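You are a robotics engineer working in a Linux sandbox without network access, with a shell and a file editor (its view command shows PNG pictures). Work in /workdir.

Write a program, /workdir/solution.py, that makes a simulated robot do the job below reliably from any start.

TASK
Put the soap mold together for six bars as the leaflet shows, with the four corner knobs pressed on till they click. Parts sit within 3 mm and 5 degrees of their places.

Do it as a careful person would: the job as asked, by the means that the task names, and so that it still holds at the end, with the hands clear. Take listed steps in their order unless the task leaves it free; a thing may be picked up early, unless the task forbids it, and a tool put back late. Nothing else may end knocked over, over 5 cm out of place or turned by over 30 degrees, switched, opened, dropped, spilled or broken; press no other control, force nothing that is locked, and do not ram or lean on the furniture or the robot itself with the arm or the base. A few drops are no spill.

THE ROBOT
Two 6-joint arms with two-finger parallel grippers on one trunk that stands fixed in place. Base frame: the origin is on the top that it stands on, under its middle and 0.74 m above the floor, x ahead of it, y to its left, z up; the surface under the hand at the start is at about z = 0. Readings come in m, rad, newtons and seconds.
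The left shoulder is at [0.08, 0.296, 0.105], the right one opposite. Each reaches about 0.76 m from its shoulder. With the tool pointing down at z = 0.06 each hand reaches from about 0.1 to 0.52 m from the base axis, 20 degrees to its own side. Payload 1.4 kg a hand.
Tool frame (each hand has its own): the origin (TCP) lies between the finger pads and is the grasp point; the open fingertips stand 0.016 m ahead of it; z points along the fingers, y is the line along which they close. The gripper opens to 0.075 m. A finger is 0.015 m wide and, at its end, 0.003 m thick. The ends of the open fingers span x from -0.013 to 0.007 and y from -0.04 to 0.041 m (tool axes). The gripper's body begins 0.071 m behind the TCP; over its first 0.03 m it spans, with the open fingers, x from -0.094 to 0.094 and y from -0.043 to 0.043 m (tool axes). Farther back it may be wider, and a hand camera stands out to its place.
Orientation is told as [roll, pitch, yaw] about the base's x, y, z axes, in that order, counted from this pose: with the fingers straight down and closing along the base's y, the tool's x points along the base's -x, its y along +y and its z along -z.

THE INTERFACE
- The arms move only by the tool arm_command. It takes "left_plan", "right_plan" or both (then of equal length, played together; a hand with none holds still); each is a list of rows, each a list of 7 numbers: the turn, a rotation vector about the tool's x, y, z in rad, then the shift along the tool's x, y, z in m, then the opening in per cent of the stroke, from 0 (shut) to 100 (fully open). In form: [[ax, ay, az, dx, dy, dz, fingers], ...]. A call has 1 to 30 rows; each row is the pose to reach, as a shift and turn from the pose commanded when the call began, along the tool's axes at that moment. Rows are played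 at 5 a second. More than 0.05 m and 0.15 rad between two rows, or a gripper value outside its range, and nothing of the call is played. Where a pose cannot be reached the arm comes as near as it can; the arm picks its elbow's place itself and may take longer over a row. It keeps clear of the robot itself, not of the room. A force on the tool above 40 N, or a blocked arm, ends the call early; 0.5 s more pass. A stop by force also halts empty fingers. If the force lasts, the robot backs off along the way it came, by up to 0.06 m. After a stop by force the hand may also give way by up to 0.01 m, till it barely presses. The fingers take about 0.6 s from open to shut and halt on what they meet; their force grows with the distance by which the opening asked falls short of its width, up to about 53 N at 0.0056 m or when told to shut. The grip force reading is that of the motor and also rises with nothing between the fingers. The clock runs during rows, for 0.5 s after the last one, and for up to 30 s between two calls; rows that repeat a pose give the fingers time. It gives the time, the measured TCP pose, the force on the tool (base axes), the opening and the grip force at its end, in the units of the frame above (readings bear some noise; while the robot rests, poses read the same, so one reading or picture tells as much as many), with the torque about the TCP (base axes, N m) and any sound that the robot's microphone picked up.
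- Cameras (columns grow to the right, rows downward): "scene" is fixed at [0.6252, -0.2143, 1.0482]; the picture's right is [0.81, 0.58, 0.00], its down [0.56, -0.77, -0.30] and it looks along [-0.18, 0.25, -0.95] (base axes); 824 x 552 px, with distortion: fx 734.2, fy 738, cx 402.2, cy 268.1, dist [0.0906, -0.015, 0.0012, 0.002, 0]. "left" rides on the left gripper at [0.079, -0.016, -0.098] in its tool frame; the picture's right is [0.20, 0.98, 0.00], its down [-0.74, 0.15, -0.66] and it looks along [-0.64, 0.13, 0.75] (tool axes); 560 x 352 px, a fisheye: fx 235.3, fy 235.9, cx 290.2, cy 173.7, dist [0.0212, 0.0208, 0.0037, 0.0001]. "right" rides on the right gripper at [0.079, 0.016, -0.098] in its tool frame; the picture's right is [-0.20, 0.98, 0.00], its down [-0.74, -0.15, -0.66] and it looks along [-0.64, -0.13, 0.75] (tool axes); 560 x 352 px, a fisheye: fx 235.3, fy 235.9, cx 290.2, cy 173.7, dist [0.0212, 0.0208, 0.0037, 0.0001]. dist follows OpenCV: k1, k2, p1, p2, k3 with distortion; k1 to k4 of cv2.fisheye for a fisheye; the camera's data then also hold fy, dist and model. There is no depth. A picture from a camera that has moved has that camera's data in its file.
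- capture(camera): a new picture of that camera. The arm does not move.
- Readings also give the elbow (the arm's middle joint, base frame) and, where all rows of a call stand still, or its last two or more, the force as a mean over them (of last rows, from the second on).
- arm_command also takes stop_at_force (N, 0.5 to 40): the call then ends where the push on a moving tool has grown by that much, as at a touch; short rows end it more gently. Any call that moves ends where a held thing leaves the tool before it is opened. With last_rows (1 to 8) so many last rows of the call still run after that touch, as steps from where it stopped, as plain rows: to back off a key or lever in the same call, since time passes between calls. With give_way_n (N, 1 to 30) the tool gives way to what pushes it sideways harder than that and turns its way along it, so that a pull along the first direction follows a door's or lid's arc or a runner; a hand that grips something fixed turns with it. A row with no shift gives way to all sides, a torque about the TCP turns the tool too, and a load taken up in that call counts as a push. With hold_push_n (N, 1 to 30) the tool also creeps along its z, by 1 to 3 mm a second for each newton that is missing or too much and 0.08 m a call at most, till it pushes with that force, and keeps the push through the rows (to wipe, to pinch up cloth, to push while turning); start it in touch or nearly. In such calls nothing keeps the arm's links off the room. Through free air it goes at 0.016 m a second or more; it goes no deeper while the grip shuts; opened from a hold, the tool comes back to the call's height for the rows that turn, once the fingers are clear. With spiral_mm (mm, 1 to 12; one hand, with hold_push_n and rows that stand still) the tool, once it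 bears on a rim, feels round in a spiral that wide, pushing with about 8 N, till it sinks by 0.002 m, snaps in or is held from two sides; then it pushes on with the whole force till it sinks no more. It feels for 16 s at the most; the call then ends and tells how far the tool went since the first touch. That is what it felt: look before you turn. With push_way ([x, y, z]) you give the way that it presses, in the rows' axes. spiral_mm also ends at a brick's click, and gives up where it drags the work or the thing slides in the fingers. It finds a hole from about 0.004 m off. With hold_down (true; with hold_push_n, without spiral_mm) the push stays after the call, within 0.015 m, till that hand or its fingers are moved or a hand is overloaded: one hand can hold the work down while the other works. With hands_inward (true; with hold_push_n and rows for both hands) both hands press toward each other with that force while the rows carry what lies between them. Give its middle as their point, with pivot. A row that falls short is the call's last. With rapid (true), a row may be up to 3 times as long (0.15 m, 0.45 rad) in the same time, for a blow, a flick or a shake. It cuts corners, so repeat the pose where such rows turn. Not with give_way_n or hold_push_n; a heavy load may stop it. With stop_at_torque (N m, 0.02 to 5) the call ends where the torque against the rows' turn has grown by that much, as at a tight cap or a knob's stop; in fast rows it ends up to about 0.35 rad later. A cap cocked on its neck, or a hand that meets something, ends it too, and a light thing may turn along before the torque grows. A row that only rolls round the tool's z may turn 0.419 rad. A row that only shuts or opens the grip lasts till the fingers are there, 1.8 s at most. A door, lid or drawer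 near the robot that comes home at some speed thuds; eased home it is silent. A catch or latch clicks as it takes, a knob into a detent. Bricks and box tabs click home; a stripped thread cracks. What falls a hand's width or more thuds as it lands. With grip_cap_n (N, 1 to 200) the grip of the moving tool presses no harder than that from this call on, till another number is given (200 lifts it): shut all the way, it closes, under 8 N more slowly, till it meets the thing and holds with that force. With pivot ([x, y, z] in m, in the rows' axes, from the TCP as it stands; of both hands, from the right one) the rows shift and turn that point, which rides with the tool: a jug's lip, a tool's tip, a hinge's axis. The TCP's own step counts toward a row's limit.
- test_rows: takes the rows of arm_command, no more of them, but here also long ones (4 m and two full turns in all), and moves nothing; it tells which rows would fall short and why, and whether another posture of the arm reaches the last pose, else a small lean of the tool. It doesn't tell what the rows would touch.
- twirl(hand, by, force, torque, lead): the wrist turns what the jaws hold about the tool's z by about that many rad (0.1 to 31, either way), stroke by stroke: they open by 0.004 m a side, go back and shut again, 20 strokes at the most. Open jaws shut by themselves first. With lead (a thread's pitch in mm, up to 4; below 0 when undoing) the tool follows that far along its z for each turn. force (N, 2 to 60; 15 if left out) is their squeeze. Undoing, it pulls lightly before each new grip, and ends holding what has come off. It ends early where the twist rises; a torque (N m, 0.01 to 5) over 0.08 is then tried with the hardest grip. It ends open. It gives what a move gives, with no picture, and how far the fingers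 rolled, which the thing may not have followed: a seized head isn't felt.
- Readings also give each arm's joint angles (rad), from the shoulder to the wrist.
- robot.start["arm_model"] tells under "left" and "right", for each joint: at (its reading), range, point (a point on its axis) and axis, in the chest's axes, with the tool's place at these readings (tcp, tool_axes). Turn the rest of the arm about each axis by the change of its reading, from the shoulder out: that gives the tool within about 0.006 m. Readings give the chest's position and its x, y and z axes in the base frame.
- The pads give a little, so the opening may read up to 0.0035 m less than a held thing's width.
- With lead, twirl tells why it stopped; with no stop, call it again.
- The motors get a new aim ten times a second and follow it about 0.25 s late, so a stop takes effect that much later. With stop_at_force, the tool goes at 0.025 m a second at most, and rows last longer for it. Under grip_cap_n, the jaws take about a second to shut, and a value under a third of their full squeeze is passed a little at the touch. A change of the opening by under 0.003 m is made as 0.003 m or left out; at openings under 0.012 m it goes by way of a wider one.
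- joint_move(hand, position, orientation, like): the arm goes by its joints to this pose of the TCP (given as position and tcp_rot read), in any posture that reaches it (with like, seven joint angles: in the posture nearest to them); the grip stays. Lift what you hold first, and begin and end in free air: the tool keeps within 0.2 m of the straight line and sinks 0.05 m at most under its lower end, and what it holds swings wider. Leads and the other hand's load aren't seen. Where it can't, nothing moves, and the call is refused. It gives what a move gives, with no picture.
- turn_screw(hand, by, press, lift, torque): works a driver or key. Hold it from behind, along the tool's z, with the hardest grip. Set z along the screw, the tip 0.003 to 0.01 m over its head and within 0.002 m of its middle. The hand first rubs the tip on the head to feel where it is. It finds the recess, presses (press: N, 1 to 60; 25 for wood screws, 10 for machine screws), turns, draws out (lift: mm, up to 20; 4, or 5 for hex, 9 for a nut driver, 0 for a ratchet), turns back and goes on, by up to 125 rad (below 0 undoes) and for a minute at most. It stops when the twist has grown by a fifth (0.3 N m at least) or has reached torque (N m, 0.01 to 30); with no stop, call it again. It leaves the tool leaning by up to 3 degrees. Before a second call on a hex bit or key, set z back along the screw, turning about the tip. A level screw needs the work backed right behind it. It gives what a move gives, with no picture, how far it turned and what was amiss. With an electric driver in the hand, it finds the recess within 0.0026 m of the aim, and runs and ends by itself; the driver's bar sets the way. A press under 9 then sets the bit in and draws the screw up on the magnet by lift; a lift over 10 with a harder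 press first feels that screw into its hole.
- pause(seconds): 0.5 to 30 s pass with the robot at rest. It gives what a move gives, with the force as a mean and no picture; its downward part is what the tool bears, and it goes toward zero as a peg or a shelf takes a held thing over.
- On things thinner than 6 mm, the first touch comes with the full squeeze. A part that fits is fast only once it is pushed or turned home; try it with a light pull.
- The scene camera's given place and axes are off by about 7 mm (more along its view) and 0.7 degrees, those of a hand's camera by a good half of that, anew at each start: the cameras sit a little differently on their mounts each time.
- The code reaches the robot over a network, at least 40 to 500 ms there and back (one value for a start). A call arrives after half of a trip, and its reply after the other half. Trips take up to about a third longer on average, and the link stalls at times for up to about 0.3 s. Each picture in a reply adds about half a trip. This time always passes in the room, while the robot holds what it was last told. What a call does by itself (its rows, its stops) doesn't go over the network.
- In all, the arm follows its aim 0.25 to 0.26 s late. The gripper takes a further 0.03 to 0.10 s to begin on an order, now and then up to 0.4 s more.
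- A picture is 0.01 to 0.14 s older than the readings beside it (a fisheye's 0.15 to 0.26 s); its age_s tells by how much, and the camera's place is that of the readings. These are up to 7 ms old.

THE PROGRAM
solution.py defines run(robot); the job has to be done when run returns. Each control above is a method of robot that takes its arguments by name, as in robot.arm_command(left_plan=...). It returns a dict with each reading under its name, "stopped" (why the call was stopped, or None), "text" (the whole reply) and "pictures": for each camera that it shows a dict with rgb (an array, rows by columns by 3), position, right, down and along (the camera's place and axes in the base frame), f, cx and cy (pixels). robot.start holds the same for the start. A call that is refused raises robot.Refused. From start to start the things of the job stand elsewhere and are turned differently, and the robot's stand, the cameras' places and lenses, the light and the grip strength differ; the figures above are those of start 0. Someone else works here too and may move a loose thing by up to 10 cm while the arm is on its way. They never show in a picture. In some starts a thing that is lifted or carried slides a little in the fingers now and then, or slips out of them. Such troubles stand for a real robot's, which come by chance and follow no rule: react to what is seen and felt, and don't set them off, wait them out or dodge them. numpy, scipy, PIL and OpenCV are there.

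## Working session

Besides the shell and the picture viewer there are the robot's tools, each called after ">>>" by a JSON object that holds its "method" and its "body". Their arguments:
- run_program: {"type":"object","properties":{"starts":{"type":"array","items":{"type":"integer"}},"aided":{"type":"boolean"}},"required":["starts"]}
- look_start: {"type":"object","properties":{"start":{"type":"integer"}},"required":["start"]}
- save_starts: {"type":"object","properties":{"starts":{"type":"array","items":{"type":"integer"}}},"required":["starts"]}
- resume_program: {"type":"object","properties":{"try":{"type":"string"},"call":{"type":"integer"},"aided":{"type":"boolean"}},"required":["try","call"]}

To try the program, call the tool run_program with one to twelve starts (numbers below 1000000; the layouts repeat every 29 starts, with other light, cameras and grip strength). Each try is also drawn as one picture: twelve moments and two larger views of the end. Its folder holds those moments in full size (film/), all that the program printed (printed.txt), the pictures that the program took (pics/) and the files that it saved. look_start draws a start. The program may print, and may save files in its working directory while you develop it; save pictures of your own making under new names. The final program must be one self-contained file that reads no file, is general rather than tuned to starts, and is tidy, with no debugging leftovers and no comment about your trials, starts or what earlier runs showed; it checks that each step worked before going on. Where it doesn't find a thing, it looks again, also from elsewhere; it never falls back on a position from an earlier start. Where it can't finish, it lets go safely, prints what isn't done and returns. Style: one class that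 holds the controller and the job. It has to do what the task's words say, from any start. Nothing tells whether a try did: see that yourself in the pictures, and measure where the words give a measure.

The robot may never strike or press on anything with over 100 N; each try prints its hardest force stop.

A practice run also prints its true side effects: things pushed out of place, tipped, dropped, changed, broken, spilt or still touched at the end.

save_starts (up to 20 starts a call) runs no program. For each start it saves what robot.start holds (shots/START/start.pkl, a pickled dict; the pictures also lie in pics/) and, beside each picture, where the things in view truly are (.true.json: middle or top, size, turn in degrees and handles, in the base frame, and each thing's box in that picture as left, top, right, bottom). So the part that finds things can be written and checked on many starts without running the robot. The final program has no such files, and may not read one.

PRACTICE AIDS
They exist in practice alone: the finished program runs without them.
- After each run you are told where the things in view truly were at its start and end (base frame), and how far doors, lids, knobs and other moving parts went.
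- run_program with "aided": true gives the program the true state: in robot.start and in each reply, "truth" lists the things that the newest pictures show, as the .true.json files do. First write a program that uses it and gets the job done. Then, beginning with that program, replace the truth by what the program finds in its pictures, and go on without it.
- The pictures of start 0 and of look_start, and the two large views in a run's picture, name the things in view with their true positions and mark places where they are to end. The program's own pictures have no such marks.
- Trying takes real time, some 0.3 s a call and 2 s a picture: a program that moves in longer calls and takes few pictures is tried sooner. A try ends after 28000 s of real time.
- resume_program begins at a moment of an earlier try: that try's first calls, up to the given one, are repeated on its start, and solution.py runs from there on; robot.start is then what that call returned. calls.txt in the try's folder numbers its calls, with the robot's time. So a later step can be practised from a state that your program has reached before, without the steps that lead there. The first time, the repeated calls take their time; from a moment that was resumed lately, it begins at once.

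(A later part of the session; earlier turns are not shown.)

>>> {"method": "run_program", "body": {"starts": [0,3,4,9,13,19,22,27], "aided": true}}

```text
start 0: the program ran to its end; ended at 294 s after 133 calls; force stops 0; side effects: none; picture: runs/014_start0/film.png
truly, at the start (base frame, m): soap mold base middle [0.538, -0.007, 0.042], turned -95.0 degrees; long mold wall middle [0.779, 0.03, 0.035], turned 2.0 degrees; short mold wall middle [0.157, 0.139, 0.035], turned 86.0 degrees; cross divider middle [0.26, 0.131, 0.045], turned 86.0 degrees; long mold wall middle [0.776, 0.1, 0.035], turned 2.0 degrees; short mold wall middle [0.208, 0.135, 0.035], turned 86.0 degrees; cross divider middle [0.312, 0.127, 0.045], turned 86.0 degrees; long divider middle [0.773, 0.17, 0.035], turned 2.0 degrees; corner knob middle [0.145, -0.006, 0.019], turned 118.0 degrees; corner knob middle [0.2, 0.025, 0.019], turned -4.0 degrees; corner knob middle [0.117, 0.109, 0.019], turned 144.0 degrees; corner knob middle [0.352, 0.142, 0.015], turned 154.0 degrees; soap mold leaflet middle [0.491, 0.348, 0.133], turned 0.0 degrees; parts board middle [0.225, 0.089, 0.012], turned -4.0 degrees; parts board middle [0.776, 0.095, 0.012], turned 2.0 degrees
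truly, at the end (base frame, m): soap mold base middle [0.417, -0.173, 0.042], turned -46.0 degrees; long mold wall middle [0.564, -0.012, 0.035], turned 3.0 degrees; short mold wall middle [0.157, 0.139, 0.035], turned 86.0 degrees; cross divider middle [0.26, 0.131, 0.045], turned 86.0 degrees; long mold wall middle [0.563, 0.065, 0.049], turned 4.0 degrees; short mold wall middle [0.208, 0.135, 0.035], turned 86.0 degrees; cross divider middle [0.312, 0.127, 0.045], turned 86.0 degrees; long divider middle [0.564, 0.129, 0.035], turned 3.0 degrees; corner knob middle [0.145, -0.006, 0.019], turned 118.0 degrees; corner knob middle [0.2, 0.025, 0.019], turned -4.0 degrees; corner knob middle [0.117, 0.109, 0.019], turned 144.0 degrees; parts board middle [0.58, 0.054, 0.012], turned 3.0 degrees; soap mold leaflet middle [0.491, 0.348, 0.133], turned 0.0 degrees; parts board middle [0.225, 0.089, 0.012], turned -4.0 degrees
KeyError: 'too many mishaps'

start 3: the program ran to its end; ended at 1299 s after 525 calls; force stops 0; side effects: none; picture: runs/014_start3/film.png
truly, at the start (base frame, m): soap mold base middle [0.486, 0.03, 0.042], turned -173.0 degrees; long mold wall middle [0.78, 0.02, 0.035], turned 12.0 degrees; short mold wall middle [0.153, 0.138, 0.035], turned 90.0 degrees; cross divider middle [0.257, 0.138, 0.045], turned 90.0 degrees; long mold wall middle [0.765, 0.088, 0.035], turned 12.0 degrees; short mold wall middle [0.205, 0.138, 0.035], turned 90.0 degrees; cross divider middle [0.309, 0.138, 0.045], turned 90.0 degrees; long divider middle [0.751, 0.157, 0.035], turned 12.0 degrees; corner knob middle [0.094, 0.158, 0.009], turned 162.0 degrees; corner knob middle [0.101, 0.077, 0.014], turned -115.0 degrees;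 corner knob middle [0.122, 0.009, 0.019], turned -9.0 degrees; corner knob middle [0.309, 0.028, 0.019], turned 0.0 degrees; soap mold leaflet middle [0.521, 0.348, 0.133], turned 0.0 degrees; parts board middle [0.225, 0.093, 0.012], turned 0.0 degrees; parts board middle [0.766, 0.084, 0.012], turned 12.0 degrees
truly, at the end (base frame, m): soap mold base middle [0.383, -0.237, 0.042], turned 166.0 degrees; long mold wall middle [0.396, -0.183, 0.047], turned -14.0 degrees; short mold wall middle [0.295, -0.215, 0.047], turned 76.0 degrees; cross divider middle [0.354, -0.23, 0.057], turned 76.0 degrees; long mold wall middle [0.368, -0.292, 0.047], turned -14.0 degrees; short mold wall middle [0.47, -0.26, 0.047], turned 76.0 degrees; cross divider middle [0.41, -0.246, 0.057], turned 76.0 degrees; long divider middle [0.382, -0.238, 0.047], turned -15.0 degrees; corner knob middle [0.094, 0.158, 0.009], turned 162.0 degrees; corner knob middle [0.456, -0.314, 0.081], turned 155.0 degrees; corner knob middle [0.282, -0.269, 0.081], turned -76.0 degrees; corner knob middle [0.309, -0.161, 0.081], turned -31.0 degrees; parts board middle [0.222, 0.092, 0.012], turned -1.0 degrees; soap mold leaflet middle [0.521, 0.348, 0.133], turned 0.0 degrees
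KeyError: 'too many mishaps'

start 4: the program ran to its end; ended at 998 s after 503 calls; force stops 0; side effects: none; picture: runs/014_start4/film.png
truly, at the start (base frame, m): soap mold base middle [0.539, 0.015, 0.042], turned -109.0 degrees; long mold wall middle [0.775, 0.028, 0.035], turned 0.0 degrees; short mold wall middle [0.153, 0.138, 0.035], turned 90.0 degrees; cross divider middle [0.257, 0.138, 0.045], turned 90.0 degrees; long mold wall middle [0.775, 0.098, 0.035], turned 0.0 degrees; short mold wall middle [0.205, 0.138, 0.035], turned 90.0 degrees; cross divider middle [0.309, 0.138, 0.045], turned 90.0 degrees; long divider middle [0.775, 0.168, 0.035], turned 0.0 degrees; corner knob middle [0.347, 0.076, 0.016], turned -94.0 degrees; corner knob middle [0.35, 0.172, 0.014], turned 63.0 degrees; corner knob middle [0.203, 0.035, 0.019], turned -15.0 degrees; corner knob middle [0.103, 0.157, 0.015], turned -118.0 degrees; soap mold leaflet middle [0.455, 0.339, 0.133], turned -2.0 degrees; parts board middle [0.225, 0.093, 0.012], turned 0.0 degrees; parts board middle [0.775, 0.093, 0.012], turned 0.0 degrees
truly, at the end (base frame, m): soap mold base middle [0.393, -0.181, 0.042], turned -48.0 degrees; long mold wall middle [0.35, -0.219, 0.047], turned -48.0 degrees; short mold wall middle [0.332, -0.114, 0.047], turned 42.0 degrees; cross divider middle [0.373, -0.16, 0.057], turned 41.0 degrees; long mold wall middle [0.435, -0.144, 0.047], turned -48.0 degrees; short mold wall middle [0.453, -0.249, 0.047], turned 42.0 degrees; cross divider middle [0.413, -0.203, 0.057], turned 42.0 degrees; long divider middle [0.393, -0.181, 0.047], turned -48.0 degrees; corner knob middle [0.291, -0.151, 0.081], turned -51.0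 degrees; corner knob middle [0.494, -0.211, 0.081], turned 161.0 degrees; corner knob middle [0.411, -0.286, 0.081], turned -93.0 degrees; corner knob middle [0.375, -0.077, 0.081], turned 5.0 degrees; soap mold leaflet middle [0.455, 0.339, 0.133], turned -2.0 degrees; parts board middle [0.209, 0.091, 0.012], turned -6.0 degrees
The mold is put together.

start 9: the program ran to its end; ended at 257 s after 116 calls; force stops 0; side effects: none; picture: runs/014_start9/film.png
truly, at the start (base frame, m): soap mold base middle [0.494, 0.001, 0.042], turned -112.0 degrees; long mold wall middle [0.766, 0.041, 0.035], turned 0.0 degrees; short mold wall middle [0.153, 0.138, 0.035], turned 90.0 degrees; cross divider middle [0.257, 0.138, 0.045], turned 90.0 degrees; long mold wall middle [0.766, 0.111, 0.035], turned 0.0 degrees; short mold wall middle [0.205, 0.138, 0.035], turned 90.0 degrees; cross divider middle [0.309, 0.138, 0.045], turned 90.0 degrees; long divider middle [0.765, 0.181, 0.035], turned 0.0 degrees; corner knob middle [0.126, -0.007, 0.019], turned -67.0 degrees; corner knob middle [0.093, 0.047, 0.014], turned 84.0 degrees; corner knob middle [0.113, 0.143, 0.019], turned -32.0 degrees; corner knob middle [0.349, 0.154, 0.015], turned -1.0 degrees; soap mold leaflet middle [0.492, 0.344, 0.133], turned 1.0 degrees; parts board middle [0.225, 0.093, 0.012], turned 0.0 degrees
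truly, at the end (base frame, m): soap mold base middle [0.436, -0.139, 0.042], turned -65.0 degrees; long mold wall middle [0.586, 0.005, 0.035], turned 1.0 degrees; short mold wall middle [0.152, 0.138, 0.035], turned 89.0 degrees; cross divider middle [0.256, 0.137, 0.045], turned 89.0 degrees; long mold wall middle [0.588, 0.083, 0.049], turned 0.0 degrees; short mold wall middle [0.203, 0.137, 0.035], turned 89.0 degrees; cross divider middle [0.308, 0.136, 0.045], turned 89.0 degrees; long divider middle [0.587, 0.145, 0.035], turned 1.0 degrees; corner knob middle [0.123, -0.006, 0.019], turned -68.0 degrees; corner knob middle [0.093, 0.047, 0.014], turned 84.0 degrees; corner knob middle [0.112, 0.144, 0.019], turned -33.0 degrees; corner knob middle [0.348, 0.152, 0.015], turned 4.0 degrees; parts board middle [0.604, 0.07, 0.012], turned 1.0 degrees; soap mold leaflet middle [0.492, 0.344, 0.133], turned 1.0 degrees; parts board middle [0.222, 0.092, 0.012], turned -1.0 degrees
KeyError: 'too many mishaps'

start 13: the program ran to its end; ended at 355 s after 140 calls; force stops 0; side effects: none; picture: runs/014_start13/film.png
truly, at the start (base frame, m): soap mold base middle [0.48, 0.008, 0.042], turned -106.0 degrees; long mold wall middle [0.758, 0.029, 0.035], turned 9.0 degrees; short mold wall middle [0.153, 0.138, 0.035], turned 90.0 degrees; cross divider middle [0.257, 0.138, 0.045], turned 90.0 degrees; long mold wall middle [0.747, 0.098, 0.035], turned 9.0 degrees; short mold wall middle [0.205, 0.138, 0.035], turned 90.0 degrees; cross divider middle [0.309, 0.138, 0.045], turned 90.0 degrees; long divider middle [0.736, 0.167, 0.035], turned 9.0 degrees; corner knob middle [0.117, 0.181, 0.019], turned -150.0 degrees;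 corner knob middle [0.249, 0.036, 0.019], turned 72.0 degrees; corner knob middle [0.09, 0.079, 0.014], turned -87.0 degrees; corner knob middle [0.348, -0.007, 0.015], turned 71.0 degrees; soap mold leaflet middle [0.5, 0.343, 0.133], turned 0.0 degrees; parts board middle [0.225, 0.093, 0.012], turned 0.0 degrees; parts board middle [0.748, 0.093, 0.012], turned 9.0 degrees
truly, at the end (base frame, m): soap mold base middle [0.433, -0.184, 0.042], turned -40.0 degrees; long mold wall middle [0.571, -0.011, 0.035], turned 13.0 degrees; short mold wall middle [0.153, 0.138, 0.035], turned 90.0 degrees; cross divider middle [0.257, 0.138, 0.045], turned 90.0 degrees; long mold wall middle [0.534, 0.089, 0.013], turned 13.0 degrees; short mold wall middle [0.205, 0.138, 0.035], turned 90.0 degrees; cross divider middle [0.309, 0.138, 0.045], turned 90.0 degrees; long divider middle [0.532, 0.126, 0.035], turned 13.0 degrees; corner knob middle [0.117, 0.181, 0.019], turned -150.0 degrees; corner knob middle [0.249, 0.036, 0.019], turned 72.0 degrees; corner knob middle [0.09, 0.079, 0.014], turned -87.0 degrees; corner knob middle [0.318, -0.054, 0.009], turned 60.0 degrees; parts board middle [0.569, 0.056, 0.012], turned 13.0 degrees; parts board middle [0.225, 0.093, 0.012], turned 0.0 degrees; soap mold leaflet middle [0.5, 0.343, 0.133], turned 0.0 degrees
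KeyError: 'too many mishaps'

start 19: the program ran to its end; ended at 390 s after 164 calls; force stops 0; side effects: none; picture: runs/014_start19/film.png
truly, at the start (base frame, m): soap mold base middle [0.505, 0.094, 0.042], turned 170.0 degrees; long mold wall middle [0.795, 0.041, 0.035], turned 1.0 degrees; short mold wall middle [0.153, 0.138, 0.035], turned 90.0 degrees; cross divider middle [0.257, 0.138, 0.045], turned 90.0 degrees; long mold wall middle [0.794, 0.111, 0.035], turned 1.0 degrees; short mold wall middle [0.205, 0.138, 0.035], turned 90.0 degrees; cross divider middle [0.309, 0.138, 0.045], turned 90.0 degrees; long divider middle [0.793, 0.181, 0.035], turned 1.0 degrees; corner knob middle [0.134, 0.056, 0.019], turned -69.0 degrees; corner knob middle [0.35, 0.208, 0.014], turned 14.0 degrees; corner knob middle [0.22, 0.023, 0.019], turned -90.0 degrees; corner knob middle [0.309, 0.028, 0.019], turned 0.0 degrees; soap mold leaflet middle [0.529, 0.347, 0.133], turned 0.0 degrees; parts board middle [0.225, 0.093, 0.012], turned 0.0 degrees; parts board middle [0.794, 0.106, 0.012], turned 1.0 degrees
truly, at the end (base frame, m): soap mold base middle [0.428, -0.168, 0.042], turned 112.0 degrees; long mold wall middle [0.582, 0.01, 0.035], turned 1.0 degrees; short mold wall middle [0.153, 0.138, 0.035], turned 90.0 degrees; cross divider middle [0.257, 0.138, 0.045], turned 90.0 degrees; long mold wall middle [0.587, 0.117, 0.02], turned -1.0 degrees; short mold wall middle [0.205, 0.138, 0.035], turned 90.0 degrees; cross divider middle [0.309, 0.138, 0.045], turned 90.0 degrees; long divider middle [0.589, 0.149, 0.035], turned 1.0 degrees; corner knob middle [0.134, 0.056, 0.019], turned -69.0 degrees; corner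 knob middle [0.35, 0.208, 0.014], turned 14.0 degrees; corner knob middle [0.22, 0.023, 0.019], turned -90.0 degrees; corner knob middle [0.309, 0.028, 0.019], turned 0.0 degrees; parts board middle [0.605, 0.075, 0.012], turned 1.0 degrees; soap mold leaflet middle [0.529, 0.347, 0.133], turned 0.0 degrees; parts board middle [0.225, 0.093, 0.012], turned 0.0 degrees; teal washcloth middle [0.98, 0.055, 0.023], its own corners [[0.989, 0.05, 0.003], [1.002, 0.163, 0.005], [1.033, 0.104, 0.036], [1.007, -0.074, 0.003]], 26% lying open
KeyError: 'too many mishaps'

start 22: the program ran to its end; ended at 1272 s after 649 calls; force stops 0; side effects: none; picture: runs/014_start22/film.png
truly, at the start (base frame, m): soap mold base middle [0.331, 0.217, 0.042], turned 20.0 degrees; long mold wall middle [0.335, -0.107, 0.035], turned -90.0 degrees; short mold wall middle [0.438, 0.547, 0.035], turned 0.0 degrees; cross divider middle [0.438, 0.443, 0.045], turned 0.0 degrees; long mold wall middle [0.405, -0.107, 0.035], turned -90.0 degrees; short mold wall middle [0.438, 0.495, 0.035], turned 0.0 degrees; cross divider middle [0.438, 0.391, 0.045], turned 0.0 degrees; long divider middle [0.475, -0.106, 0.035], turned -90.0 degrees; corner knob middle [0.379, 0.585, 0.019], turned -70.0 degrees; corner knob middle [0.295, 0.614, 0.014], turned 176.0 degrees; corner knob middle [0.352, 0.506, 0.019], turned 71.0 degrees; corner knob middle [0.31, 0.367, 0.019], turned -13.0 degrees; teal washcloth middle [0.355, -0.28, 0.023], its own corners [[0.35, -0.289, 0.003], [0.463, -0.302, 0.005], [0.404, -0.333, 0.036], [0.226, -0.307, 0.003]], 26% lying open; parts board middle [0.4, -0.107, 0.012], turned -90.0 degrees; parts board middle [0.393, 0.475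, 0.012], turned -90.0 degrees
truly, at the end (base frame, m): soap mold base middle [0.331, 0.217, 0.042], turned 20.0 degrees; long mold wall middle [0.312, 0.27, 0.047], turned 20.0 degrees; long mold wall middle [0.35, 0.165, 0.047], turned 20.0 degrees; short mold wall middle [0.416, 0.248, 0.047], turned -70.0 degrees; cross divider middle [0.359, 0.227, 0.057], turned -70.0 degrees; long divider middle [0.331, 0.218, 0.047], turned 19.0 degrees; corner knob middle [0.265, 0.134, 0.081], turned -154.0 degrees; corner knob middle [0.435, 0.195, 0.081], turned 127.0 degrees; corner knob middle [0.402, -0.025, 0.019], turned 59.0 degrees; corner knob middle [0.397, 0.3, 0.081], turned -27.0 degrees; parts board middle [0.399, -0.107, 0.012], turned -90.0 degrees; teal washcloth middle [0.355, -0.28, 0.023], its own corners [[0.35, -0.289, 0.003], [0.463, -0.302, 0.005], [0.404, -0.333, 0.036], [0.226, -0.307, 0.003]], 26% lying open; soap mold leaflet middle [0.641, 0.219, 0.133], turned -92.0 degrees
Not done: knob None

start 27: the program ran to its end; ended at 279 s after 126 calls; force stops 0; side effects: none; picture: runs/014_start27/film.png
truly, at the start (base frame, m): soap mold base middle [0.504, 0.017, 0.042], turned -111.0 degrees; long mold wall middle [0.769, 0.04, 0.035], turned 3.0 degrees; short mold wall middle [0.153, 0.138, 0.035], turned 90.0 degrees; cross divider middle [0.257, 0.138, 0.045], turned 90.0 degrees; long mold wall middle [0.765, 0.11, 0.035], turned 3.0 degrees; short mold wall middle [0.205, 0.138, 0.035], turned 90.0 degrees; cross divider middle [0.309, 0.138, 0.045], turned 90.0 degrees; long divider middle [0.762, 0.18, 0.035], turned 3.0 degrees; corner knob middle [0.206, 0.223, 0.014], turned 171.0 degrees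; corner knob middle [0.125, 0.012, 0.019], turned 84.0 degrees; corner knob middle [0.102, 0.1, 0.015], turned 71.0 degrees; corner knob middle [0.333, 0.012, 0.019], turned 150.0 degrees; soap mold leaflet middle [0.516, 0.349, 0.133], turned -1.0 degrees; parts board middle [0.225, 0.093, 0.012], turned 0.0 degrees; parts board middle [0.766, 0.105, 0.012], turned 3.0 degrees
truly, at the end (base frame, m): soap mold base middle [0.437, -0.139, 0.042], turned -56.0 degrees; long mold wall middle [0.602, 0.004, 0.035], turned 3.0 degrees; short mold wall middle [0.151, 0.139, 0.035], turned 88.0 degrees; cross divider middle [0.255, 0.136, 0.045], turned 88.0 degrees; long mold wall middle [0.391, -0.17, 0.047], turned -56.0 degrees; short mold wall middle [0.202, 0.137, 0.035], turned 88.0 degrees; cross divider middle [0.307, 0.135, 0.045], turned 88.0 degrees; long divider middle [0.595, 0.144, 0.035], turned 3.0 degrees; corner knob middle [0.206, 0.223, 0.014], turned 171.0 degrees; corner knob middle [0.12, 0.013, 0.019], turned 82.0 degrees; corner knob middle [0.098, 0.102, 0.015], turned 69.0 degrees; corner knob middle [0.328, 0.008, 0.019], turned 148.0 degrees; parts board middle [0.221, 0.091, 0.012], turned -2.0 degrees; soap mold leaflet middle [0.516, 0.349, 0.133], turned -1.0 degrees
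KeyError: 'too many mishaps'
```

```bash
cd /workdir; for s in 0 9 13 19 27; do echo == $s; grep -n "!!\|pull \[\|tow plan\|reach miss\|   at \|arm_command\| end " runs/014_start$s/log.txt | cut -c1-190 | head -26; done
```

```text
== 0
8:   at base [0.544 0.002] 84 | long board [0.783 0.103] 2 | short board [0.23  0.101] -5 knobs 4
13:     reach miss [-0.4  0.2  0.9]
14:   tow plan [ 0.451 -0.179] 111 from [ 0.541 -0.001] 84
20:   at base [ 0.419 -0.165] 134 | long board [0.78  0.102] 2 | short board [0.227 0.098] -5 knobs 4
25:     reach miss [-0.5  0.1 -1.4]
26:   pull [-0.15  -0.005  0.   ] from [0.784 0.098] 2
32:   at base [ 0.422 -0.167] 133 | long board [0.635 0.085] 3 | short board [0.231 0.098] -5 knobs 4
37:     reach miss [-0.2  0.3  0.1]
38:   pull [-0.02   0.001  0.   ] from [0.635 0.084] 3
44:   at base [ 0.423 -0.168] 134 | long board [0.621 0.08 ] 4 | short board [0.23  0.095] -5 knobs 4
49:     reach miss [ 0.2 -0.2  0.1]
50:   pull [-0.02  -0.002  0.   ] from [0.622 0.08 ] 4
56:   at base [ 0.423 -0.168] 134 | long board [0.609 0.073] 6 | short board [0.231 0.096] -5 knobs 4
60:!! mishap the long wall 1 is not where it was expected
64:   #77 arm_command stopped in row 23 (left hand): the arm was blocked (forearm on something outside); the commanded pose is now the measured one []
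65:!! mishap the left arm was stopped: stopped in row 23 (left hand): the arm was blocked (forearm on something outside); the commanded pose is now the measured one
73:   at base [ 0.423 -0.168] 134 | long board [0.609 0.073] 6 | short board [0.231 0.096] -5 knobs 4
78:     reach miss [-0.1 -0.8  0.7]
79:   pull [-0.02  -0.002  0.   ] from [0.609 0.073] 6
85:   at base [ 0.423 -0.168] 134 | long board [0.587 0.06 ] 2 | short board [0.231 0.096] -5 knobs 4
89:!! mishap the long wall 1 is not where it was expected
97:   at base [ 0.423 -0.168] 134 | long board [0.587 0.06 ] 2 | short board [0.231 0.096] -5 knobs 4
101:!! mishap the long wall 1 is not where it was expected
109:   at base [ 0.423 -0.168] 134 | long board [0.587 0.06 ] 2 | short board [0.231 0.096] -5 knobs 4
113:!! mishap the long wall 1 is not where it was expected
121:   at base [ 0.423 -0.168] 134 | long board [0.587 0.06 ] 2 | short board [0.231 0.096] -5 knobs 4
== 9
8:   at base [0.494 0.011] 68 | long board [0.766 0.117] 0 | short board [0.223 0.103] 0 knobs 4
13:     reach miss [-0.6  0.2  0.3]
14:   tow plan [ 0.457 -0.152] 110 from [0.494 0.009] 69
20:   at base [ 0.437 -0.132] 116 | long board [0.766 0.116] 0 | short board [0.221 0.099] -1 knobs 4
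25:     reach miss [-0.2 -0.2 -1.3]
26:   pull [-0.12  -0.001  0.   ] from [0.773 0.111] 0
32:   at base [ 0.441 -0.134] 115 | long board [0.647 0.098] 0 | short board [0.227 0.099] -1 knobs 4
37:     reach miss [ 0.4 -0.4  0.7]
38:   pull [-0.02 -0.    0.  ] from [0.648 0.097] 1
44:   at base [ 0.442 -0.135] 115 | long board [0.631 0.09 ] 2 | short board [0.227 0.097] -1 knobs 4
49:     reach miss [ 0.6 -0.2  0.5]
50:   pull [-0.02  -0.001  0.   ] from [0.637 0.094] 2
56:   at base [ 0.443 -0.135] 115 | long board [0.611 0.078] 1 | short board [0.227 0.097] -1 knobs 4
60:!! mishap the long wall 1 is not where it was expected
68:   at base [ 0.443 -0.134] 115 | long board [0.611 0.077] 1 | short board [0.227 0.097] -1 knobs 4
72:!! mishap the long wall 1 is not where it was expected
80:   at base [ 0.443 -0.134] 115 | long board [0.611 0.078] 1 | short board [0.227 0.097] -1 knobs 4
84:!! mishap the long wall 1 is not where it was expected
92:   at base [ 0.443 -0.134] 115 | long board [0.611 0.078] 1 | short board [0.227 0.098] -1 knobs 4
96:!! mishap the long wall 1 is not where it was expected
104:   at base [ 0.443 -0.134] 116 | long board [0.611 0.078] 1 | short board [0.227 0.098] -1 knobs 4
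108:!! mishap the long wall 1 is not where it was expected
116:   at base [ 0.443 -0.134] 115 | long board [0.611 0.078] 1 | short board [0.227 0.098] -1 knobs 4
120:!! mishap the long wall 1 is not where it was expected
== 13
8:   at base [0.47 0.  ] 74 | long board [0.74  0.084] 9 | short board [0.215 0.086] -0 knobs 4
13:     reach miss [ 0.1  0.1 -2.6]
14:   tow plan [ 0.455 -0.181] 116 from [0.476 0.004] 74
20:   at base [ 0.443 -0.161] 123 | long board [0.745 0.088] 9 | short board [0.221 0.09 ] -0 knobs 4
25:     reach miss [-0.4  0.7 -1.1]
26:   pull [-0.16 -0.01  0.  ] from [0.748 0.085] 9
32:   at base [ 0.445 -0.162] 123 | long board [0.592 0.06 ] 10 | short board [0.224 0.089] -0 knobs 4
37:     reach miss [ 0.3 -0.1  0.8]
38:   tow plan [ 0.428 -0.19 ] 136 from [ 0.447 -0.161] 123
44:   at base [ 0.431 -0.189] 140 | long board [0.594 0.062] 10 | short board [0.225 0.089] -0 knobs 4
49:     reach miss [0.9 0.5 1.3]
50:   pull [-0.03 -0.    0.  ] from [0.594 0.062] 10
56:   at base [ 0.431 -0.188] 139 | long board [0.569 0.052] 12 | short board [0.225 0.092] -0 knobs 4
60:!! mishap the long wall 1 is not where it was expected
68:   at base [ 0.431 -0.188] 139 | long board [0.569 0.052] 12 | short board [0.225 0.092] -0 knobs 4
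72:!! mishap the long wall 1 is not where it was expected
80:   at base [ 0.431 -0.188] 139 | long board [0.569 0.052] 12 | short board [0.225 0.092] -0 knobs 4
84:!! mishap the long wall 1 is not where it was expected
92:   at base [ 0.431 -0.188] 139 | long board [0.569 0.052] 12 | short board [0.225 0.092] -0 knobs 4
97:     reach miss [0.7 0.1 1.2]
98:   pull [-0.02   0.003  0.   ] from [0.569 0.052] 12
104:   at base [ 0.431 -0.188] 139 | long board [0.57  0.051] 12 | short board [0.225 0.092] -0 knobs 4
108:!! mishap the long wall 1 is not where it was expected
116:   at base [ 0.431 -0.188] 139 | long board [0.57  0.051] 12 | short board [0.225 0.092] -0 knobs 4
120:!! mishap the long wall 1 is not where it was expected
128:   at base [ 0.431 -0.188] 139 | long board [0.57  0.051] 12 | short board [0.225 0.092] -0 knobs 4
== 19
8:   at base [0.515 0.095] 169 | long board [0.805 0.106] 0 | short board [0.234 0.096] -0 knobs 4
13:     reach miss [-0.2  0.3 -3.7]
14:   tow plan [ 0.448 -0.096] 118 from [0.518 0.093] 169
20:   at base [ 0.473 -0.064] 116 | long board [0.807 0.103] 0 | short board [0.236 0.094] -0 knobs 4
25:     reach miss [-1.2 -0.  -0.9]
26:   tow plan [ 0.481 -0.161] 106 from [ 0.474 -0.065] 116
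32:   at base [ 0.492 -0.112] 111 | long board [0.807 0.1  ] 0 | short board [0.236 0.091] -0 knobs 4
37:     reach miss [ 0.7  0.4 -0.7]
38:   tow plan [ 0.461 -0.164] 121 from [ 0.492 -0.112] 111
44:   at base [ 0.47  -0.133] 126 | long board [0.807 0.099] 0 | short board [0.236 0.09 ] -0 knobs 4
49:     reach miss [ 0.3 -0.5  2.7]
50:   pull [-0.17  -0.001  0.   ] from [0.803 0.101] 1
56:   at base [ 0.469 -0.132] 126 | long board [0.636 0.094] 2 | short board [0.232 0.088] -0 knobs 4
61:     reach miss [-0.1 -0.4  0.6]
62:   pull [-0.01 -0.    0.  ] from [0.636 0.094] 2
68:   at base [ 0.469 -0.131] 127 | long board [0.633 0.084] 3 | short board [0.232 0.089] 0 knobs 4
73:     reach miss [-0.5  0.  -0.2]
74:   tow plan [ 0.424 -0.183] 109 from [ 0.466 -0.132] 126
80:   at base [ 0.433 -0.174] 112 | long board [0.632 0.082] 2 | short board [0.231 0.089] -0 knobs 4
85:     reach miss [ 0.1 -0.1 -0.2]
86:   pull [-0.02  -0.001  0.   ] from [0.632 0.082] 2
92:   at base [ 0.433 -0.174] 112 | long board [0.612 0.07 ] 1 | short board [0.231 0.09 ] -0 knobs 4
96:!! mishap the long wall 1 is not where it was expected
104:   at base [ 0.433 -0.174] 112 | long board [0.612 0.07 ] 1 | short board [0.231 0.09 ] -0 knobs 4
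108:!! mishap the long wall 1 is not where it was expected
116:   at base [ 0.433 -0.174] 112 | long board [0.612 0.07 ] 1 | short board [0.231 0.09 ] -0 knobs 4
== 27
8:   at base [0.49  0.019] 69 | long board [0.751 0.109] 3 | short board [0.209 0.094] 1 knobs 4
13:     reach miss [-0.4  0.1 -1.1]
14:   tow plan [ 0.437 -0.155] 120 from [0.489 0.018] 69
20:   at base [ 0.424 -0.139] 124 | long board [0.751 0.108] 3 | short board [0.204 0.091] -2 knobs 4
25:     reach miss [-0.1 -0.1 -0.6]
26:   pull [-0.13  -0.008  0.   ] from [0.754 0.106] 3
32:   at base [ 0.426 -0.14 ] 124 | long board [0.634 0.084] 4 | short board [0.207 0.091] -2 knobs 4
37:     reach miss [-0.2  0.3 -0.5]
38:   pull [-0.03  -0.002  0.   ] from [0.635 0.084] 4
44:   at base [ 0.426 -0.14 ] 124 | long board [0.614 0.074] 5 | short board [0.207 0.091] -2 knobs 4
48:!! mishap the long wall 1 is not where it was expected
56:   at base [ 0.426 -0.14 ] 124 | long board [0.614 0.074] 5 | short board [0.207 0.091] -2 knobs 4
61:     reach miss [-0.4  0.6 -0.7]
62:   pull [-0.02 -0.    0.  ] from [0.613 0.079] 5
68:   at base [ 0.426 -0.139] 124 | long board [0.602 0.07 ] 3 | short board [0.208 0.091] -2 knobs 4
73:     reach miss [-0.3  0.4 -0.4]
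89:   end long wall 1 [ 0.1 -0.2 -0.1  0.   0.2  0.6]
95:   at base [ 0.427 -0.138] 123 | long board [0.605 0.07 ] 2 | short board [0.211 0.095] -2 knobs 4
97:!! mishap no hand reaches both a long wall and its place
105:   at base [ 0.427 -0.138] 123 | long board [0.605 0.07 ] 2 | short board [0.211 0.095] -2 knobs 4
107:!! mishap no hand reaches both a long wall and its place
115:   at base [ 0.427 -0.138] 123 | long board [0.605 0.07 ] 2 | short board [0.211 0.095] -2 knobs 4
117:!! mishap no hand reaches both a long wall and its place
125:   at base [ 0.427 -0.138] 123 | long board [0.605 0.07 ] 2 | short board [0.211 0.095] -3 knobs 4
127:!! mishap no hand reaches both a long wall and its place
135:   at base [ 0.427 -0.138] 123 | long board [0.605 0.07 ] 2 | short board [0.211 0.095] -3 knobs 4
```

```bash
cd /workdir && sed -n 26,62p runs/014_start9/log.txt | cut -c1-170; cut -d'|' -f2,5,8 runs/014_start9/truth.txt | head -0; python3 - <<'E'
import re
for s in (9,19,13):
    print(s)
    for l in open(f'/workdir/runs/014_start{s}/truth.txt').read().split('\n')[:22]:
        if ' scene ' in l: print(l.split()[0], [x.strip().replace('long mold ','') for x in l.split(' ',2)[2].split('|') if 'long' in x or ('board' in x and '[0.22' not in x)])
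E
ls runs/014_start9/*.jpg | head -40 | xargs -n1 basename | tr '\n' ' '
```

```text
   pull [-0.12  -0.001  0.   ] from [0.773 0.111] 0
> survey #34 t=87 []
  #36 t=92 scene: base=0.89/399
  #36 t=92 scene: long_board=0.88/298 long_wall_0=0.74/105 long_wall_1=0.78/109 long_divider_2=0.44/125
  #36 t=92 scene: short_board=0.83/308 short_wall_0=0.89/64 short_wall_1=0.94/63 cross_divider_2=0.89/74 cross_divider_3=0.90/72
  #36 t=92 scene: leaflet=0.93/191
   at base [ 0.441 -0.134] 115 | long board [0.647 0.098] 0 | short board [0.227 0.099] -1 knobs 4
> pull_board #36 t=92 ['left']
> reach_for #36 t=92 ['left', 'long wall 1', 0.04, 0.035]
  #38 t=101 left camera: long_wall_1=0.60/137 long_board=0.74/291 long_wall_0=0.48/126 long_divider_2=0.40/107
  #40 t=103 left camera: long_wall_1=0.56/138 long_board=0.71/370 long_wall_0=0.52/114 long_divider_2=0.44/101
     reach miss [ 0.4 -0.4  0.7]
   pull [-0.02 -0.    0.  ] from [0.648 0.097] 1
> survey #48 t=120 []
  #50 t=125 scene: base=0.89/373
  #50 t=125 scene: long_board=0.86/298 long_wall_0=0.75/107 long_wall_1=0.63/104 long_divider_2=0.82/122
  #50 t=125 scene: short_board=0.83/307 short_wall_0=0.89/64 short_wall_1=0.94/63 cross_divider_2=0.87/74 cross_divider_3=0.90/72
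  #50 t=125 scene: leaflet=0.94/191
   at base [ 0.442 -0.135] 115 | long board [0.631 0.09 ] 2 | short board [0.227 0.097] -1 knobs 4
> pull_board #50 t=125 ['left']
> reach_for #50 t=125 ['left', 'long wall 1', 0.04, 0.035]
  #52 t=135 left camera: long_wall_1=0.57/132 long_board=0.72/329 long_wall_0=0.46/99 long_divider_2=0.78/99
  #54 t=138 left camera: long_wall_1=0.58/140 long_board=0.71/355 long_wall_0=0.47/98 long_divider_2=0.82/95
     reach miss [ 0.6 -0.2  0.5]
   pull [-0.02  -0.001  0.   ] from [0.637 0.094] 2
> survey #62 t=155 []
  #64 t=160 scene: base=0.88/374
  #64 t=160 scene: long_board=0.87/296 long_wall_0=0.69/105 long_wall_1=0.28/106 long_divider_2=0.76/117
  #64 t=160 scene: short_board=0.83/306 short_wall_0=0.89/64 short_wall_1=0.94/63 cross_divider_2=0.87/74 cross_divider_3=0.90/72
  #64 t=160 scene: leaflet=0.95/191
   at base [ 0.443 -0.135] 115 | long board [0.611 0.078] 1 | short board [0.227 0.097] -1 knobs 4
> fit_plate #64 t=160 ['long wall']
> reach_for #64 t=160 ['left', 'long wall 1', 0.034]
  look failed ('long wall 1',)
!! mishap the long wall 1 is not where it was expected
    ~~~~~~~~~^^^^^^^^^^^^^^^^^^^^^^^           ~~~~~~~~~~^^^^^^^^^^^^^^^^^^^^^^^^^^^
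> withdraw #68 t=167 []
9
7 ['wall [0.766, 0.041, 0.035] 0.0 0', 'wall [0.766, 0.111, 0.035] 0.0 0', 'long divider [0.765, 0.181, 0.035] 0.0 0']
21 ['wall [0.766, 0.041, 0.035] 0.0 0', 'wall [0.766, 0.111, 0.035] 0.0 0', 'long divider [0.765, 0.181, 0.035] 0.0 0']
36 ['wall [0.628, 0.026, 0.035] 0.0 0', 'wall [0.629, 0.097, 0.035] 1.0 0', 'long divider [0.641, 0.166, 0.046] -2.0 7']
50 ['wall [0.609, 0.017, 0.035] 2.0 0', 'wall [0.604, 0.087, 0.044] 0.0 6', 'long divider [0.609, 0.158, 0.035] 2.0 0']
64 ['wall [0.586, 0.005, 0.035] 1.0 0', 'wall [0.588, 0.083, 0.049] 0.0 0', 'long divider [0.587, 0.145, 0.035] 1.0 0']
67 ['wall [0.586, 0.005, 0.035] 1.0 0', 'wall [0.588, 0.083, 0.049] 0.0 0', 'long divider [0.587, 0.145, 0.035] 1.0 0', 'parts board [0.604, 0.07, 0.012] 1.0 0']
73 ['wall [0.586, 0.005, 0.035] 1.0 0', 'wall [0.588, 0.083, 0.049] 0.0 0', 'long divider [0.587, 0.145, 0.035] 1.0 0']
76 ['wall [0.586, 0.005, 0.035] 1.0 0', 'wall [0.588, 0.083, 0.049] 0.0 0', 'long divider [0.587, 0.145, 0.035] 1.0 0', 'parts board [0.604, 0.07, 0.012] 1.0 0']
19
7 ['wall [0.795, 0.041, 0.035] 1.0 0', 'wall [0.794, 0.111, 0.035] 1.0 0', 'long divider [0.793, 0.181, 0.035] 1.0 0']
23 ['wall [0.795, 0.041, 0.035] 1.0 0', 'wall [0.794, 0.111, 0.035] 1.0 0', 'long divider [0.793, 0.181, 0.035] 1.0 0']
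37 ['wall [0.795, 0.041, 0.035] 1.0 0', 'wall [0.794, 0.111, 0.035] 1.0 0', 'long divider [0.793, 0.181, 0.035] 1.0 0']
51 ['wall [0.795, 0.041, 0.035] 1.0 0', 'wall [0.794, 0.111, 0.035] 1.0 0', 'long divider [0.793, 0.181, 0.035] 1.0 0']
69 ['wall [0.614, 0.033, 0.035] 2.0 0', 'wall [0.618, 0.103, 0.035] 2.0 0', 'long divider [0.629, 0.173, 0.035] 2.0 0']
83 ['wall [0.607, 0.021, 0.035] 2.0 0', 'wall [0.608, 0.091, 0.044] 0.0 6', 'long divider [0.611, 0.161, 0.035] 3.0 0']
97 ['wall [0.607, 0.021, 0.035] 2.0 0', 'wall [0.608, 0.091, 0.044] 0.0 6', 'long divider [0.611, 0.161, 0.035] 3.0 0']
13
7 ['wall [0.758, 0.029, 0.035] 9.0 0', 'wall [0.747, 0.098, 0.035] 9.0 0', 'long divider [0.736, 0.167, 0.035] 9.0 0']
23 ['wall [0.758, 0.029, 0.035] 9.0 0', 'wall [0.747, 0.098, 0.035] 9.0 0', 'long divider [0.736, 0.167, 0.035] 9.0 0']
38 ['wall [0.601, 0.001, 0.035] 10.0 0', 'wall [0.589, 0.07, 0.035] 10.0 0', 'long divider [0.576, 0.139, 0.045] 8.0 7']
53 ['wall [0.601, 0.001, 0.035] 10.0 0', 'wall [0.589, 0.07, 0.035] 10.0 0', 'long divider [0.576, 0.139, 0.045] 8.0 7']
70 ['wall [0.573, -0.009, 0.035] 13.0 0', 'wall [0.561, 0.059, 0.045] 10.0 7', 'long divider [0.538, 0.125, 0.045] 9.0 6']
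74 ['wall [0.573, -0.009, 0.035] 13.0 0', 'wall [0.561, 0.059, 0.045] 10.0 7', 'long divider [0.538, 0.125, 0.045] 9.0 6', 'parts board [0.568, 0.056, 0.012] 13.0 0']
81 ['wall [0.573, -0.009, 0.035] 13.0 0', 'wall [0.561, 0.059, 0.045] 10.0 7', 'long divider [0.538, 0.125, 0.045] 9.0 6']
85 ['wall [0.573, -0.009, 0.035] 13.0 0', 'wall [0.561, 0.059, 0.045] 10.0 7', 'long divider [0.538, 0.125, 0.045] 9.0 6', 'parts board [0.568, 0.056, 0.012] 13.0 0']
fail_left.jpg fail_right.jpg fail_scene.jpg m067_scene.jpg m068_left.jpg m076_scene.jpg m077_left.jpg m085_scene.jpg m086_left.jpg m094_scene.jpg m095_left.jpg m103_scene.jpg m104_left.jpg m112_scene.jpg m113_left.jpg o003.jpg o006.jpg o007.jpg o009.jpg o011.jpg o021.jpg o023.jpg o025.jpg o036.jpg o038.jpg o040.jpg o050.jpg o052.jpg o054.jpg o064.jpg o073.jpg o082.jpg o091.jpg o100.jpg o109.jpg 
```

```bash
cd /workdir && for s in 4 3; do echo == $s; grep "!!\|pull \[\|tow plan\|push \[\|   at \|arm_command\| end \|pressed\|knob plan\|^> insert\|^> lay\|down [1-4]\|rss" runs/014_start$s/log.txt | awk '/   at /{k=$0; gsub(/[0-9]\]/,"",k); a=substr($0,1,13) substr($0,38,19); if(a==last) next; last=a} {print}' | cut -c1-150; done
```

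```text
== 4
   at base [0.544 0.014] 71 | long board [0.782 0.091] -0 | short board [0.228 0.095] -0 knobs 4
   tow plan [ 0.438 -0.176] 108 from [0.546 0.015] 71
   at base [ 0.397 -0.182] 131 | long board [0.783 0.092] -0 | short board [0.215 0.09 ] -7 knobs 4
   pull [-0.159 -0.013  0.   ] from [0.778 0.096] 0
   at base [ 0.395 -0.181] 132 | long board [0.619 0.075] 0 | short board [0.21 0.09] -6 knobs 4
> insert #51 t=121 ['left', 'long wall 1']
   down 1 [ 0.1  0.6  0.1 -0.3  0.6 13.1]
   down 1 [-0.1  0.1  0.1  0.3  0.8  0.1]
   end long wall 1 [-0.2  0.  -0.2  0.   0.1 -0.4]
> insert #92 t=205 ['left', 'long wall 0']
   end long wall 0 [-0.2  0.2 -0.2  0.1  0.3 -0.1]
   at base [ 0.395 -0.181] 132 | long board [0.619 0.076] 0 | short board [0.21 0.09] -6 knobs 4
> insert #124 t=270 ['right', 'short wall 0']
   end short wall 0 [-0.5  0.2  0.1  0.  -0.3 -0.7]
   at base [ 0.398 -0.178] 132 | long board [0.621 0.08 ] 1 | short board [0.213 0.091] -6 knobs 4
> insert #153 t=320 ['right', 'short wall 1']
   end short wall 1 [-0.1  0.3 -0.1 -0.  -0.4 -0.7]
   at base [ 0.4   -0.177] 132 | long board [0.622 0.082] 1 | short board [0.214 0.092] -6 knobs 4
> insert #184 t=373 ['left', 'long divider 2']
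   down 1 [ 0.2  1.7  0.2 -2.6  1.4 -1.8]
   end long divider 2 [-0.4 -0.2 -0.1 -0.2  0.9 -0.4]
   at base [ 0.4   -0.177] 132 | long board [0.622 0.081] 1 | short board [0.214 0.092] -6 knobs 4
> insert #219 t=438 ['right', 'cross divider 2']
   end cross divider 2 [ 0.1 -0.4  0.2 -0.1  0.1  0.8]
   at base [ 0.401 -0.177] 132 | long board [0.623 0.082] 1 | short board [0.214 0.093] -6 knobs 4
> insert #248 t=490 ['right', 'cross divider 3']
   down 1 [ 0.4  1.1  0.2 -1.2  1.8 26.1]
   end cross divider 3 [ 0.1  0.1 -0.1 -0.  -0.3  1.2]
   at base [ 0.401 -0.177] 132 | long board [0.623 0.083] 1 | short board [0.213 0.093] -6 knobs 4
   push [0.155 0.013 0.   ] -0.07 left [10.017 40.034]
   #279 arm_command stopped in row 30 (left hand): the arm was blocked; the commanded pose is now the measured one []
!! mishap the left arm was stopped: stopped in row 30 (left hand): the arm was blocked; the commanded pose is now the measured one
   #286 arm_command None ['left hand out of reach, approached as far as the arm can: row 1 (row 1: joint 3, 4 at its end (1 is at the shoulder); short
   at base [ 0.401 -0.176] 132 | long board [0.782 0.082] -1 | short board [0.213 0.093] -6 knobs 4
   #288 arm_command None ["left hand out of reach, approached as far as the arm can: row 1 (row 1: the arm can't take that pose from this posture; sho
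   knob plan knob 3 0.24 right [0.345 0.073 0.009] [0.004 0.002 1.   ]
   #292 arm_command None ["left hand out of reach, approached as far as the arm can: row 1 (row 1: the arm can't take that pose from this posture; sho
   #301 arm_command None ["left hand out of reach, approached as far as the arm can: row 1 (row 1: the arm can't take that pose from this posture; sho
   down 1 [ 0.4  1.6  0.2 -2.3 -0.2  6.1]
   #317 arm_command None ['heard: snap']
   pressed 12 True [ 0.3  0.6 -0.1 -2.4 -0.2  1.3] [0.2, -0.8, 12.2]
   end knob 3 [ 0.4  0.2 -0.  -0.9  0.   1. ]
   #322 arm_command None ["left hand out of reach, approached as far as the arm can: row 1 (row 1: the arm can't take that pose from this posture; sho
   at base [ 0.402 -0.176] 132 | long board [0.782 0.083] -1 | short board [0.213 0.093] -6 knobs 3
   #325 arm_command None ["left hand out of reach, approached as far as the arm can: row 1 (row 1: the arm can't take that pose from this posture; sho
   knob plan knob 0 0.25 right [0.191 0.036 0.019] [-0.  0.  1.]
   #328 arm_command None ["left hand out of reach, approached as far as the arm can: row 1 (row 1: the arm can't take that pose from this posture; sho
   #337 arm_command None ["left hand out of reach, approached as far as the arm can: row 1 (row 1: the arm can't take that pose from this posture; sho
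   #351 arm_command None ['heard: snap']
   pressed 20 True [-0.7  0.   0.1 -0.4 -0.9 -1.1] [0.5, -0.4, 19.5]
   end knob 0 [-0.6  0.2 -0.  -0.  -0.1  0.7]
   #356 arm_command None ["left hand out of reach, approached as far as the arm can: row 1 (row 1: the arm can't take that pose from this posture; sho
   at base [ 0.401 -0.176] 132 | long board [0.782 0.082] -1 | short board [0.213 0.093] -6 knobs 2
   #359 arm_command None ["left hand out of reach, approached as far as the arm can: row 1 (row 1: the arm can't take that pose from this posture; sho
!! mishap the left hand has not arrived
   #363 arm_command None ["left hand out of reach, approached as far as the arm can: row 6 (row 6: the arm can't take that pose from this posture; sho
   #364 arm_command None ["left hand out of reach, approached as far as the arm can: row 1 (row 1: the arm can't take that pose from this posture; sho
   #366 arm_command None ["left hand out of reach, approached as far as the arm can: row 2 (row 2: the arm can't take that pose from this posture; sho
   knob plan knob 1 0 None [0.09  0.165 0.014] [ 0.994 -0.088 -0.07 ]
> lay_down #385 t=750 ['right', 'knob 1']
   at base [ 0.402 -0.176] 132 | long board [0.782 0.083] -1 | short board [0.213 0.093] -6 knobs 2
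   knob plan knob 2 0 None [0.194 0.013 0.025] [-0.709  0.701  0.08 ]
> lay_down #404 t=791 ['right', 'knob 2']
!! mishap the knob 1 is not where it was expected
   knob plan knob 1 0.25 right [0.154 0.037 0.019] [0.    0.002 1.   ]
   #445 arm_command None ['heard: snap']
   pressed 16 True [-0.7  0.1 -0.1  0.4 -1.5 -0.2] [-0.8, -1.2, 16.1]
   end knob 1 [-0.5  0.9 -0.  -0.2 -0.3  0.6]
   knob plan knob 2 0 None [0.351 0.173 0.015] [ 0.388 -0.02   0.921]
> lay_down #467 t=920 ['right', 'knob 2']
   knob plan knob 2 0.22 right [0.15  0.068 0.019] [-0.001  0.002  1.   ]
   #497 arm_command None ['heard: snap']
   pressed 12 True [-0.9  0.1 -0.1 -0.  -0.4 -1.9] [-6.6, -1.0, 8.8]
   end knob 2 [-0.5  0.5 -0.   0.2  0.1 -0.1]
rss 261 calls 503 clock 998.0 cpu 149.088390577
== 3
   at base [0.478 0.028] 7 | long board [0.758 0.083] 12 | short board [0.215 0.091] 0 knobs 4
   tow plan [ 0.441 -0.178] -26 from [0.477 0.028] 7
   at base [ 0.415 -0.209] -6 | long board [0.758 0.083] 12 | short board [0.212 0.091] -1 knobs 4
   tow plan [ 0.368 -0.179] -9 from [ 0.415 -0.208] -7
   at base [ 0.378 -0.179] -13 | long board [0.757 0.083] 12 | short board [0.212 0.092] -1 knobs 4
   pull [-0.19  -0.006  0.   ] from [0.762 0.079] 12
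   at base [ 0.381 -0.18 ] -13 | long board [0.578 0.058] 13 | short board [0.216 0.091] -1 knobs 4
   pull [-0.03   0.001  0.   ] from [0.578 0.059] 13
   at base [ 0.38 -0.18] -13 | long board [0.557 0.053] 15 | short board [0.216 0.092] -2 knobs 4
   pull [-0.03  -0.002  0.   ] from [0.557 0.059] 14
   at base [ 0.38 -0.18] -13 | long board [0.538 0.045] 13 | short board [0.216 0.092] -1 knobs 4
> insert #91 t=261 ['right', 'long wall 0']
!! mishap the base is not where it was expected
   at base [ 0.377 -0.241] -14 | long board [0.538 0.045] 13 | short board [0.216 0.09 ] -1 knobs 4
> insert #99 t=276 ['right', 'long wall 0']
   end long wall 0 [-0.2  0.2 -0.2  0.   0.  -0.2]
   at base [ 0.374 -0.241] -14 | long board [0.537 0.043] 13 | short board [0.215 0.091] -2 knobs 4
!! mishap the long wall 1 is not where it was expected
> insert #138 t=362 ['right', 'long wall 1']
   down 1 [-0.4  0.2 -0.1  0.1 -0.8 21.1]
   down 2 [ 0.   0.5  0.2 -0.1 -0.6 15.8]
   down 1 [-0.2  0.6  0.3  0.5 -0.4  1.9]
   end long wall 1 [-0.1 -0.1 -0.3  0.1  0.2 -0. ]
   at base [ 0.372 -0.241] -15 | long board [0.537 0.044] 13 | short board [0.215 0.092] -2 knobs 4
> insert #178 t=457 ['right', 'short wall 0']
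   end short wall 0 [ 0.2  0.1  0.1  0.1 -0.1 -0.3]
   at base [ 0.373 -0.239] -15 | long board [0.537 0.045] 13 | short board [0.215 0.093] -2 knobs 4
> insert #207 t=523 ['right', 'short wall 1']
   end short wall 1 [ 0.2  0.2  0.2 -0.  -0.5 -0. ]
> insert #241 t=596 ['right', 'long divider 2']
   end long divider 2 [-0.4  0.6 -0.2  0.2  0.3 -0.6]
> insert #271 t=660 ['right', 'cross divider 2']
   down 1 [-0.1  0.1 -0.  -0.4 -0.9 36. ]
   down 2 [-0.2  1.1 -0.1 -2.8  0.1 35.2]
   down 3 [ 0.2  0.8 -0.2 -2.2  0.5 35.4]
   end cross divider 2 [ 0.  -0.  -0.3  0.   0.   0.6]
> insert #317 t=770 ['right', 'cross divider 3']
   down 1 [-0.6  0.8 -0.2 -1.4 -0.8 35.5]
   down 2 [ 0.   0.4 -0.3 -2.8 -0.2 35.8]
   down 3 [ 1.2  1.6  0.6 -0.5  3.5 27.5]
   down 1 [ 0.2 -0.1 -0.2  0.1  0.8 25.3]
   down 2 [ 0.2 -0.3  0.2 -0.1  1.6 25.2]
   down 3 [ 0.8  1.   0.4 -0.4  2.  17.4]
   end cross divider 3 [ 0.  -0.   0.4 -0.1 -0.2  0. ]
   push [0.224 0.034 0.   ] -0.13 left [24.921 39.947]
   at base [ 0.373 -0.24 ] -15 | long board [0.752 0.082] 10 | short board [0.215 0.093] -2 knobs 4
   knob plan knob 3 0.25 right [0.299 0.026 0.019] [-0.001 -0.001  1.   ]
   #386 arm_command None ['heard: snap']
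   pressed 12 True [-0.   0.3 -0.  -1.4 -0.3 -1. ] [-1.7, -1.0, 10.4]
   end knob 3 [ 0.2  0.3 -0.  -0.2 -0.1  0.5]
   knob plan knob 2 0.25 right [0.111 0.011 0.019] [-0.     0.001  1.   ]
   #416 arm_command None ['heard: snap']
   pressed 24 True [-0.6  0.4  0.2 -2.  -1.6 -4.1] [1.1, -2.0, 19.2]
   end knob 2 [-0.1  0.6  0.   0.1  0.1  0.2]
   knob plan knob 0 0 None [0.09  0.08  0.015] [-0.508  0.016  0.861]
> lay_down #435 t=1068 ['right', 'knob 0']
   knob plan knob 1 0.25 right [0.149 0.039 0.019] [-0.001  0.     1.   ]
   #465 arm_command None ['heard: snap']
   pressed 20 True [-0.5  0.3  0.2 -2.2 -1.  -3.9] [-3.7, 0.6, 16.3]
   end knob 1 [-0.4 -0.  -0.   0.1  0.3 -0.3]
   knob plan knob 0 0.18 right [0.087 0.161 0.008] [-0.001  0.     1.   ]
   #477 arm_command None ["right hand out of reach, approached as far as the arm can: row 3 (row 3: the arm would meet the robot's body; short by 0.00
!! mishap the right arm was stopped: the robot is in its way
   #482 arm_command None ['right hand out of reach, approached as far as the arm can: row 6 (row 6: joint 4 at its end (1 is at the shoulder); short b
   at base [ 0.373 -0.239] -15 | long board [0.752 0.083] 10 | short board [0.215 0.093] -2 knobs 1
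   knob plan knob 0 0.03 right [0.087 0.161 0.009] [-0.001  0.     1.   ]
   #492 arm_command None ["right hand out of reach, approached as far as the arm can: row 2 (row 2: the arm would meet the robot's body; short by 0.00
!! mishap the right arm was stopped: the robot is in its way
   #497 arm_command None ['right hand out of reach, approached as far as the arm can: row 4 (row 4: joint 4 at its end (1 is at the shoulder); short b
   knob plan knob 0 0 None [0.087 0.161 0.009] [-0.001  0.001  1.   ]
   #506 arm_command None ["right hand out of reach, approached as far as the arm can: row 16 (row 16: the arm would meet the robot's body; short by 0.
!! mishap the right arm was stopped: the robot is in its way
   #511 arm_command None ['right hand out of reach, approached as far as the arm can: row 6 (row 6: joint 4 at its end (1 is at the shoulder); short b
   knob plan knob 0 0 None [0.087 0.16  0.009] [-0.001  0.001  1.   ]
   #520 arm_command None ["right hand out of reach, approached as far as the arm can: row 7 (row 7: the arm would meet the robot's body; short by 0.00
!! mishap the right arm was stopped: the robot is in its way
rss 272 calls 525 clock 1294.3 cpu 152.532560302
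```

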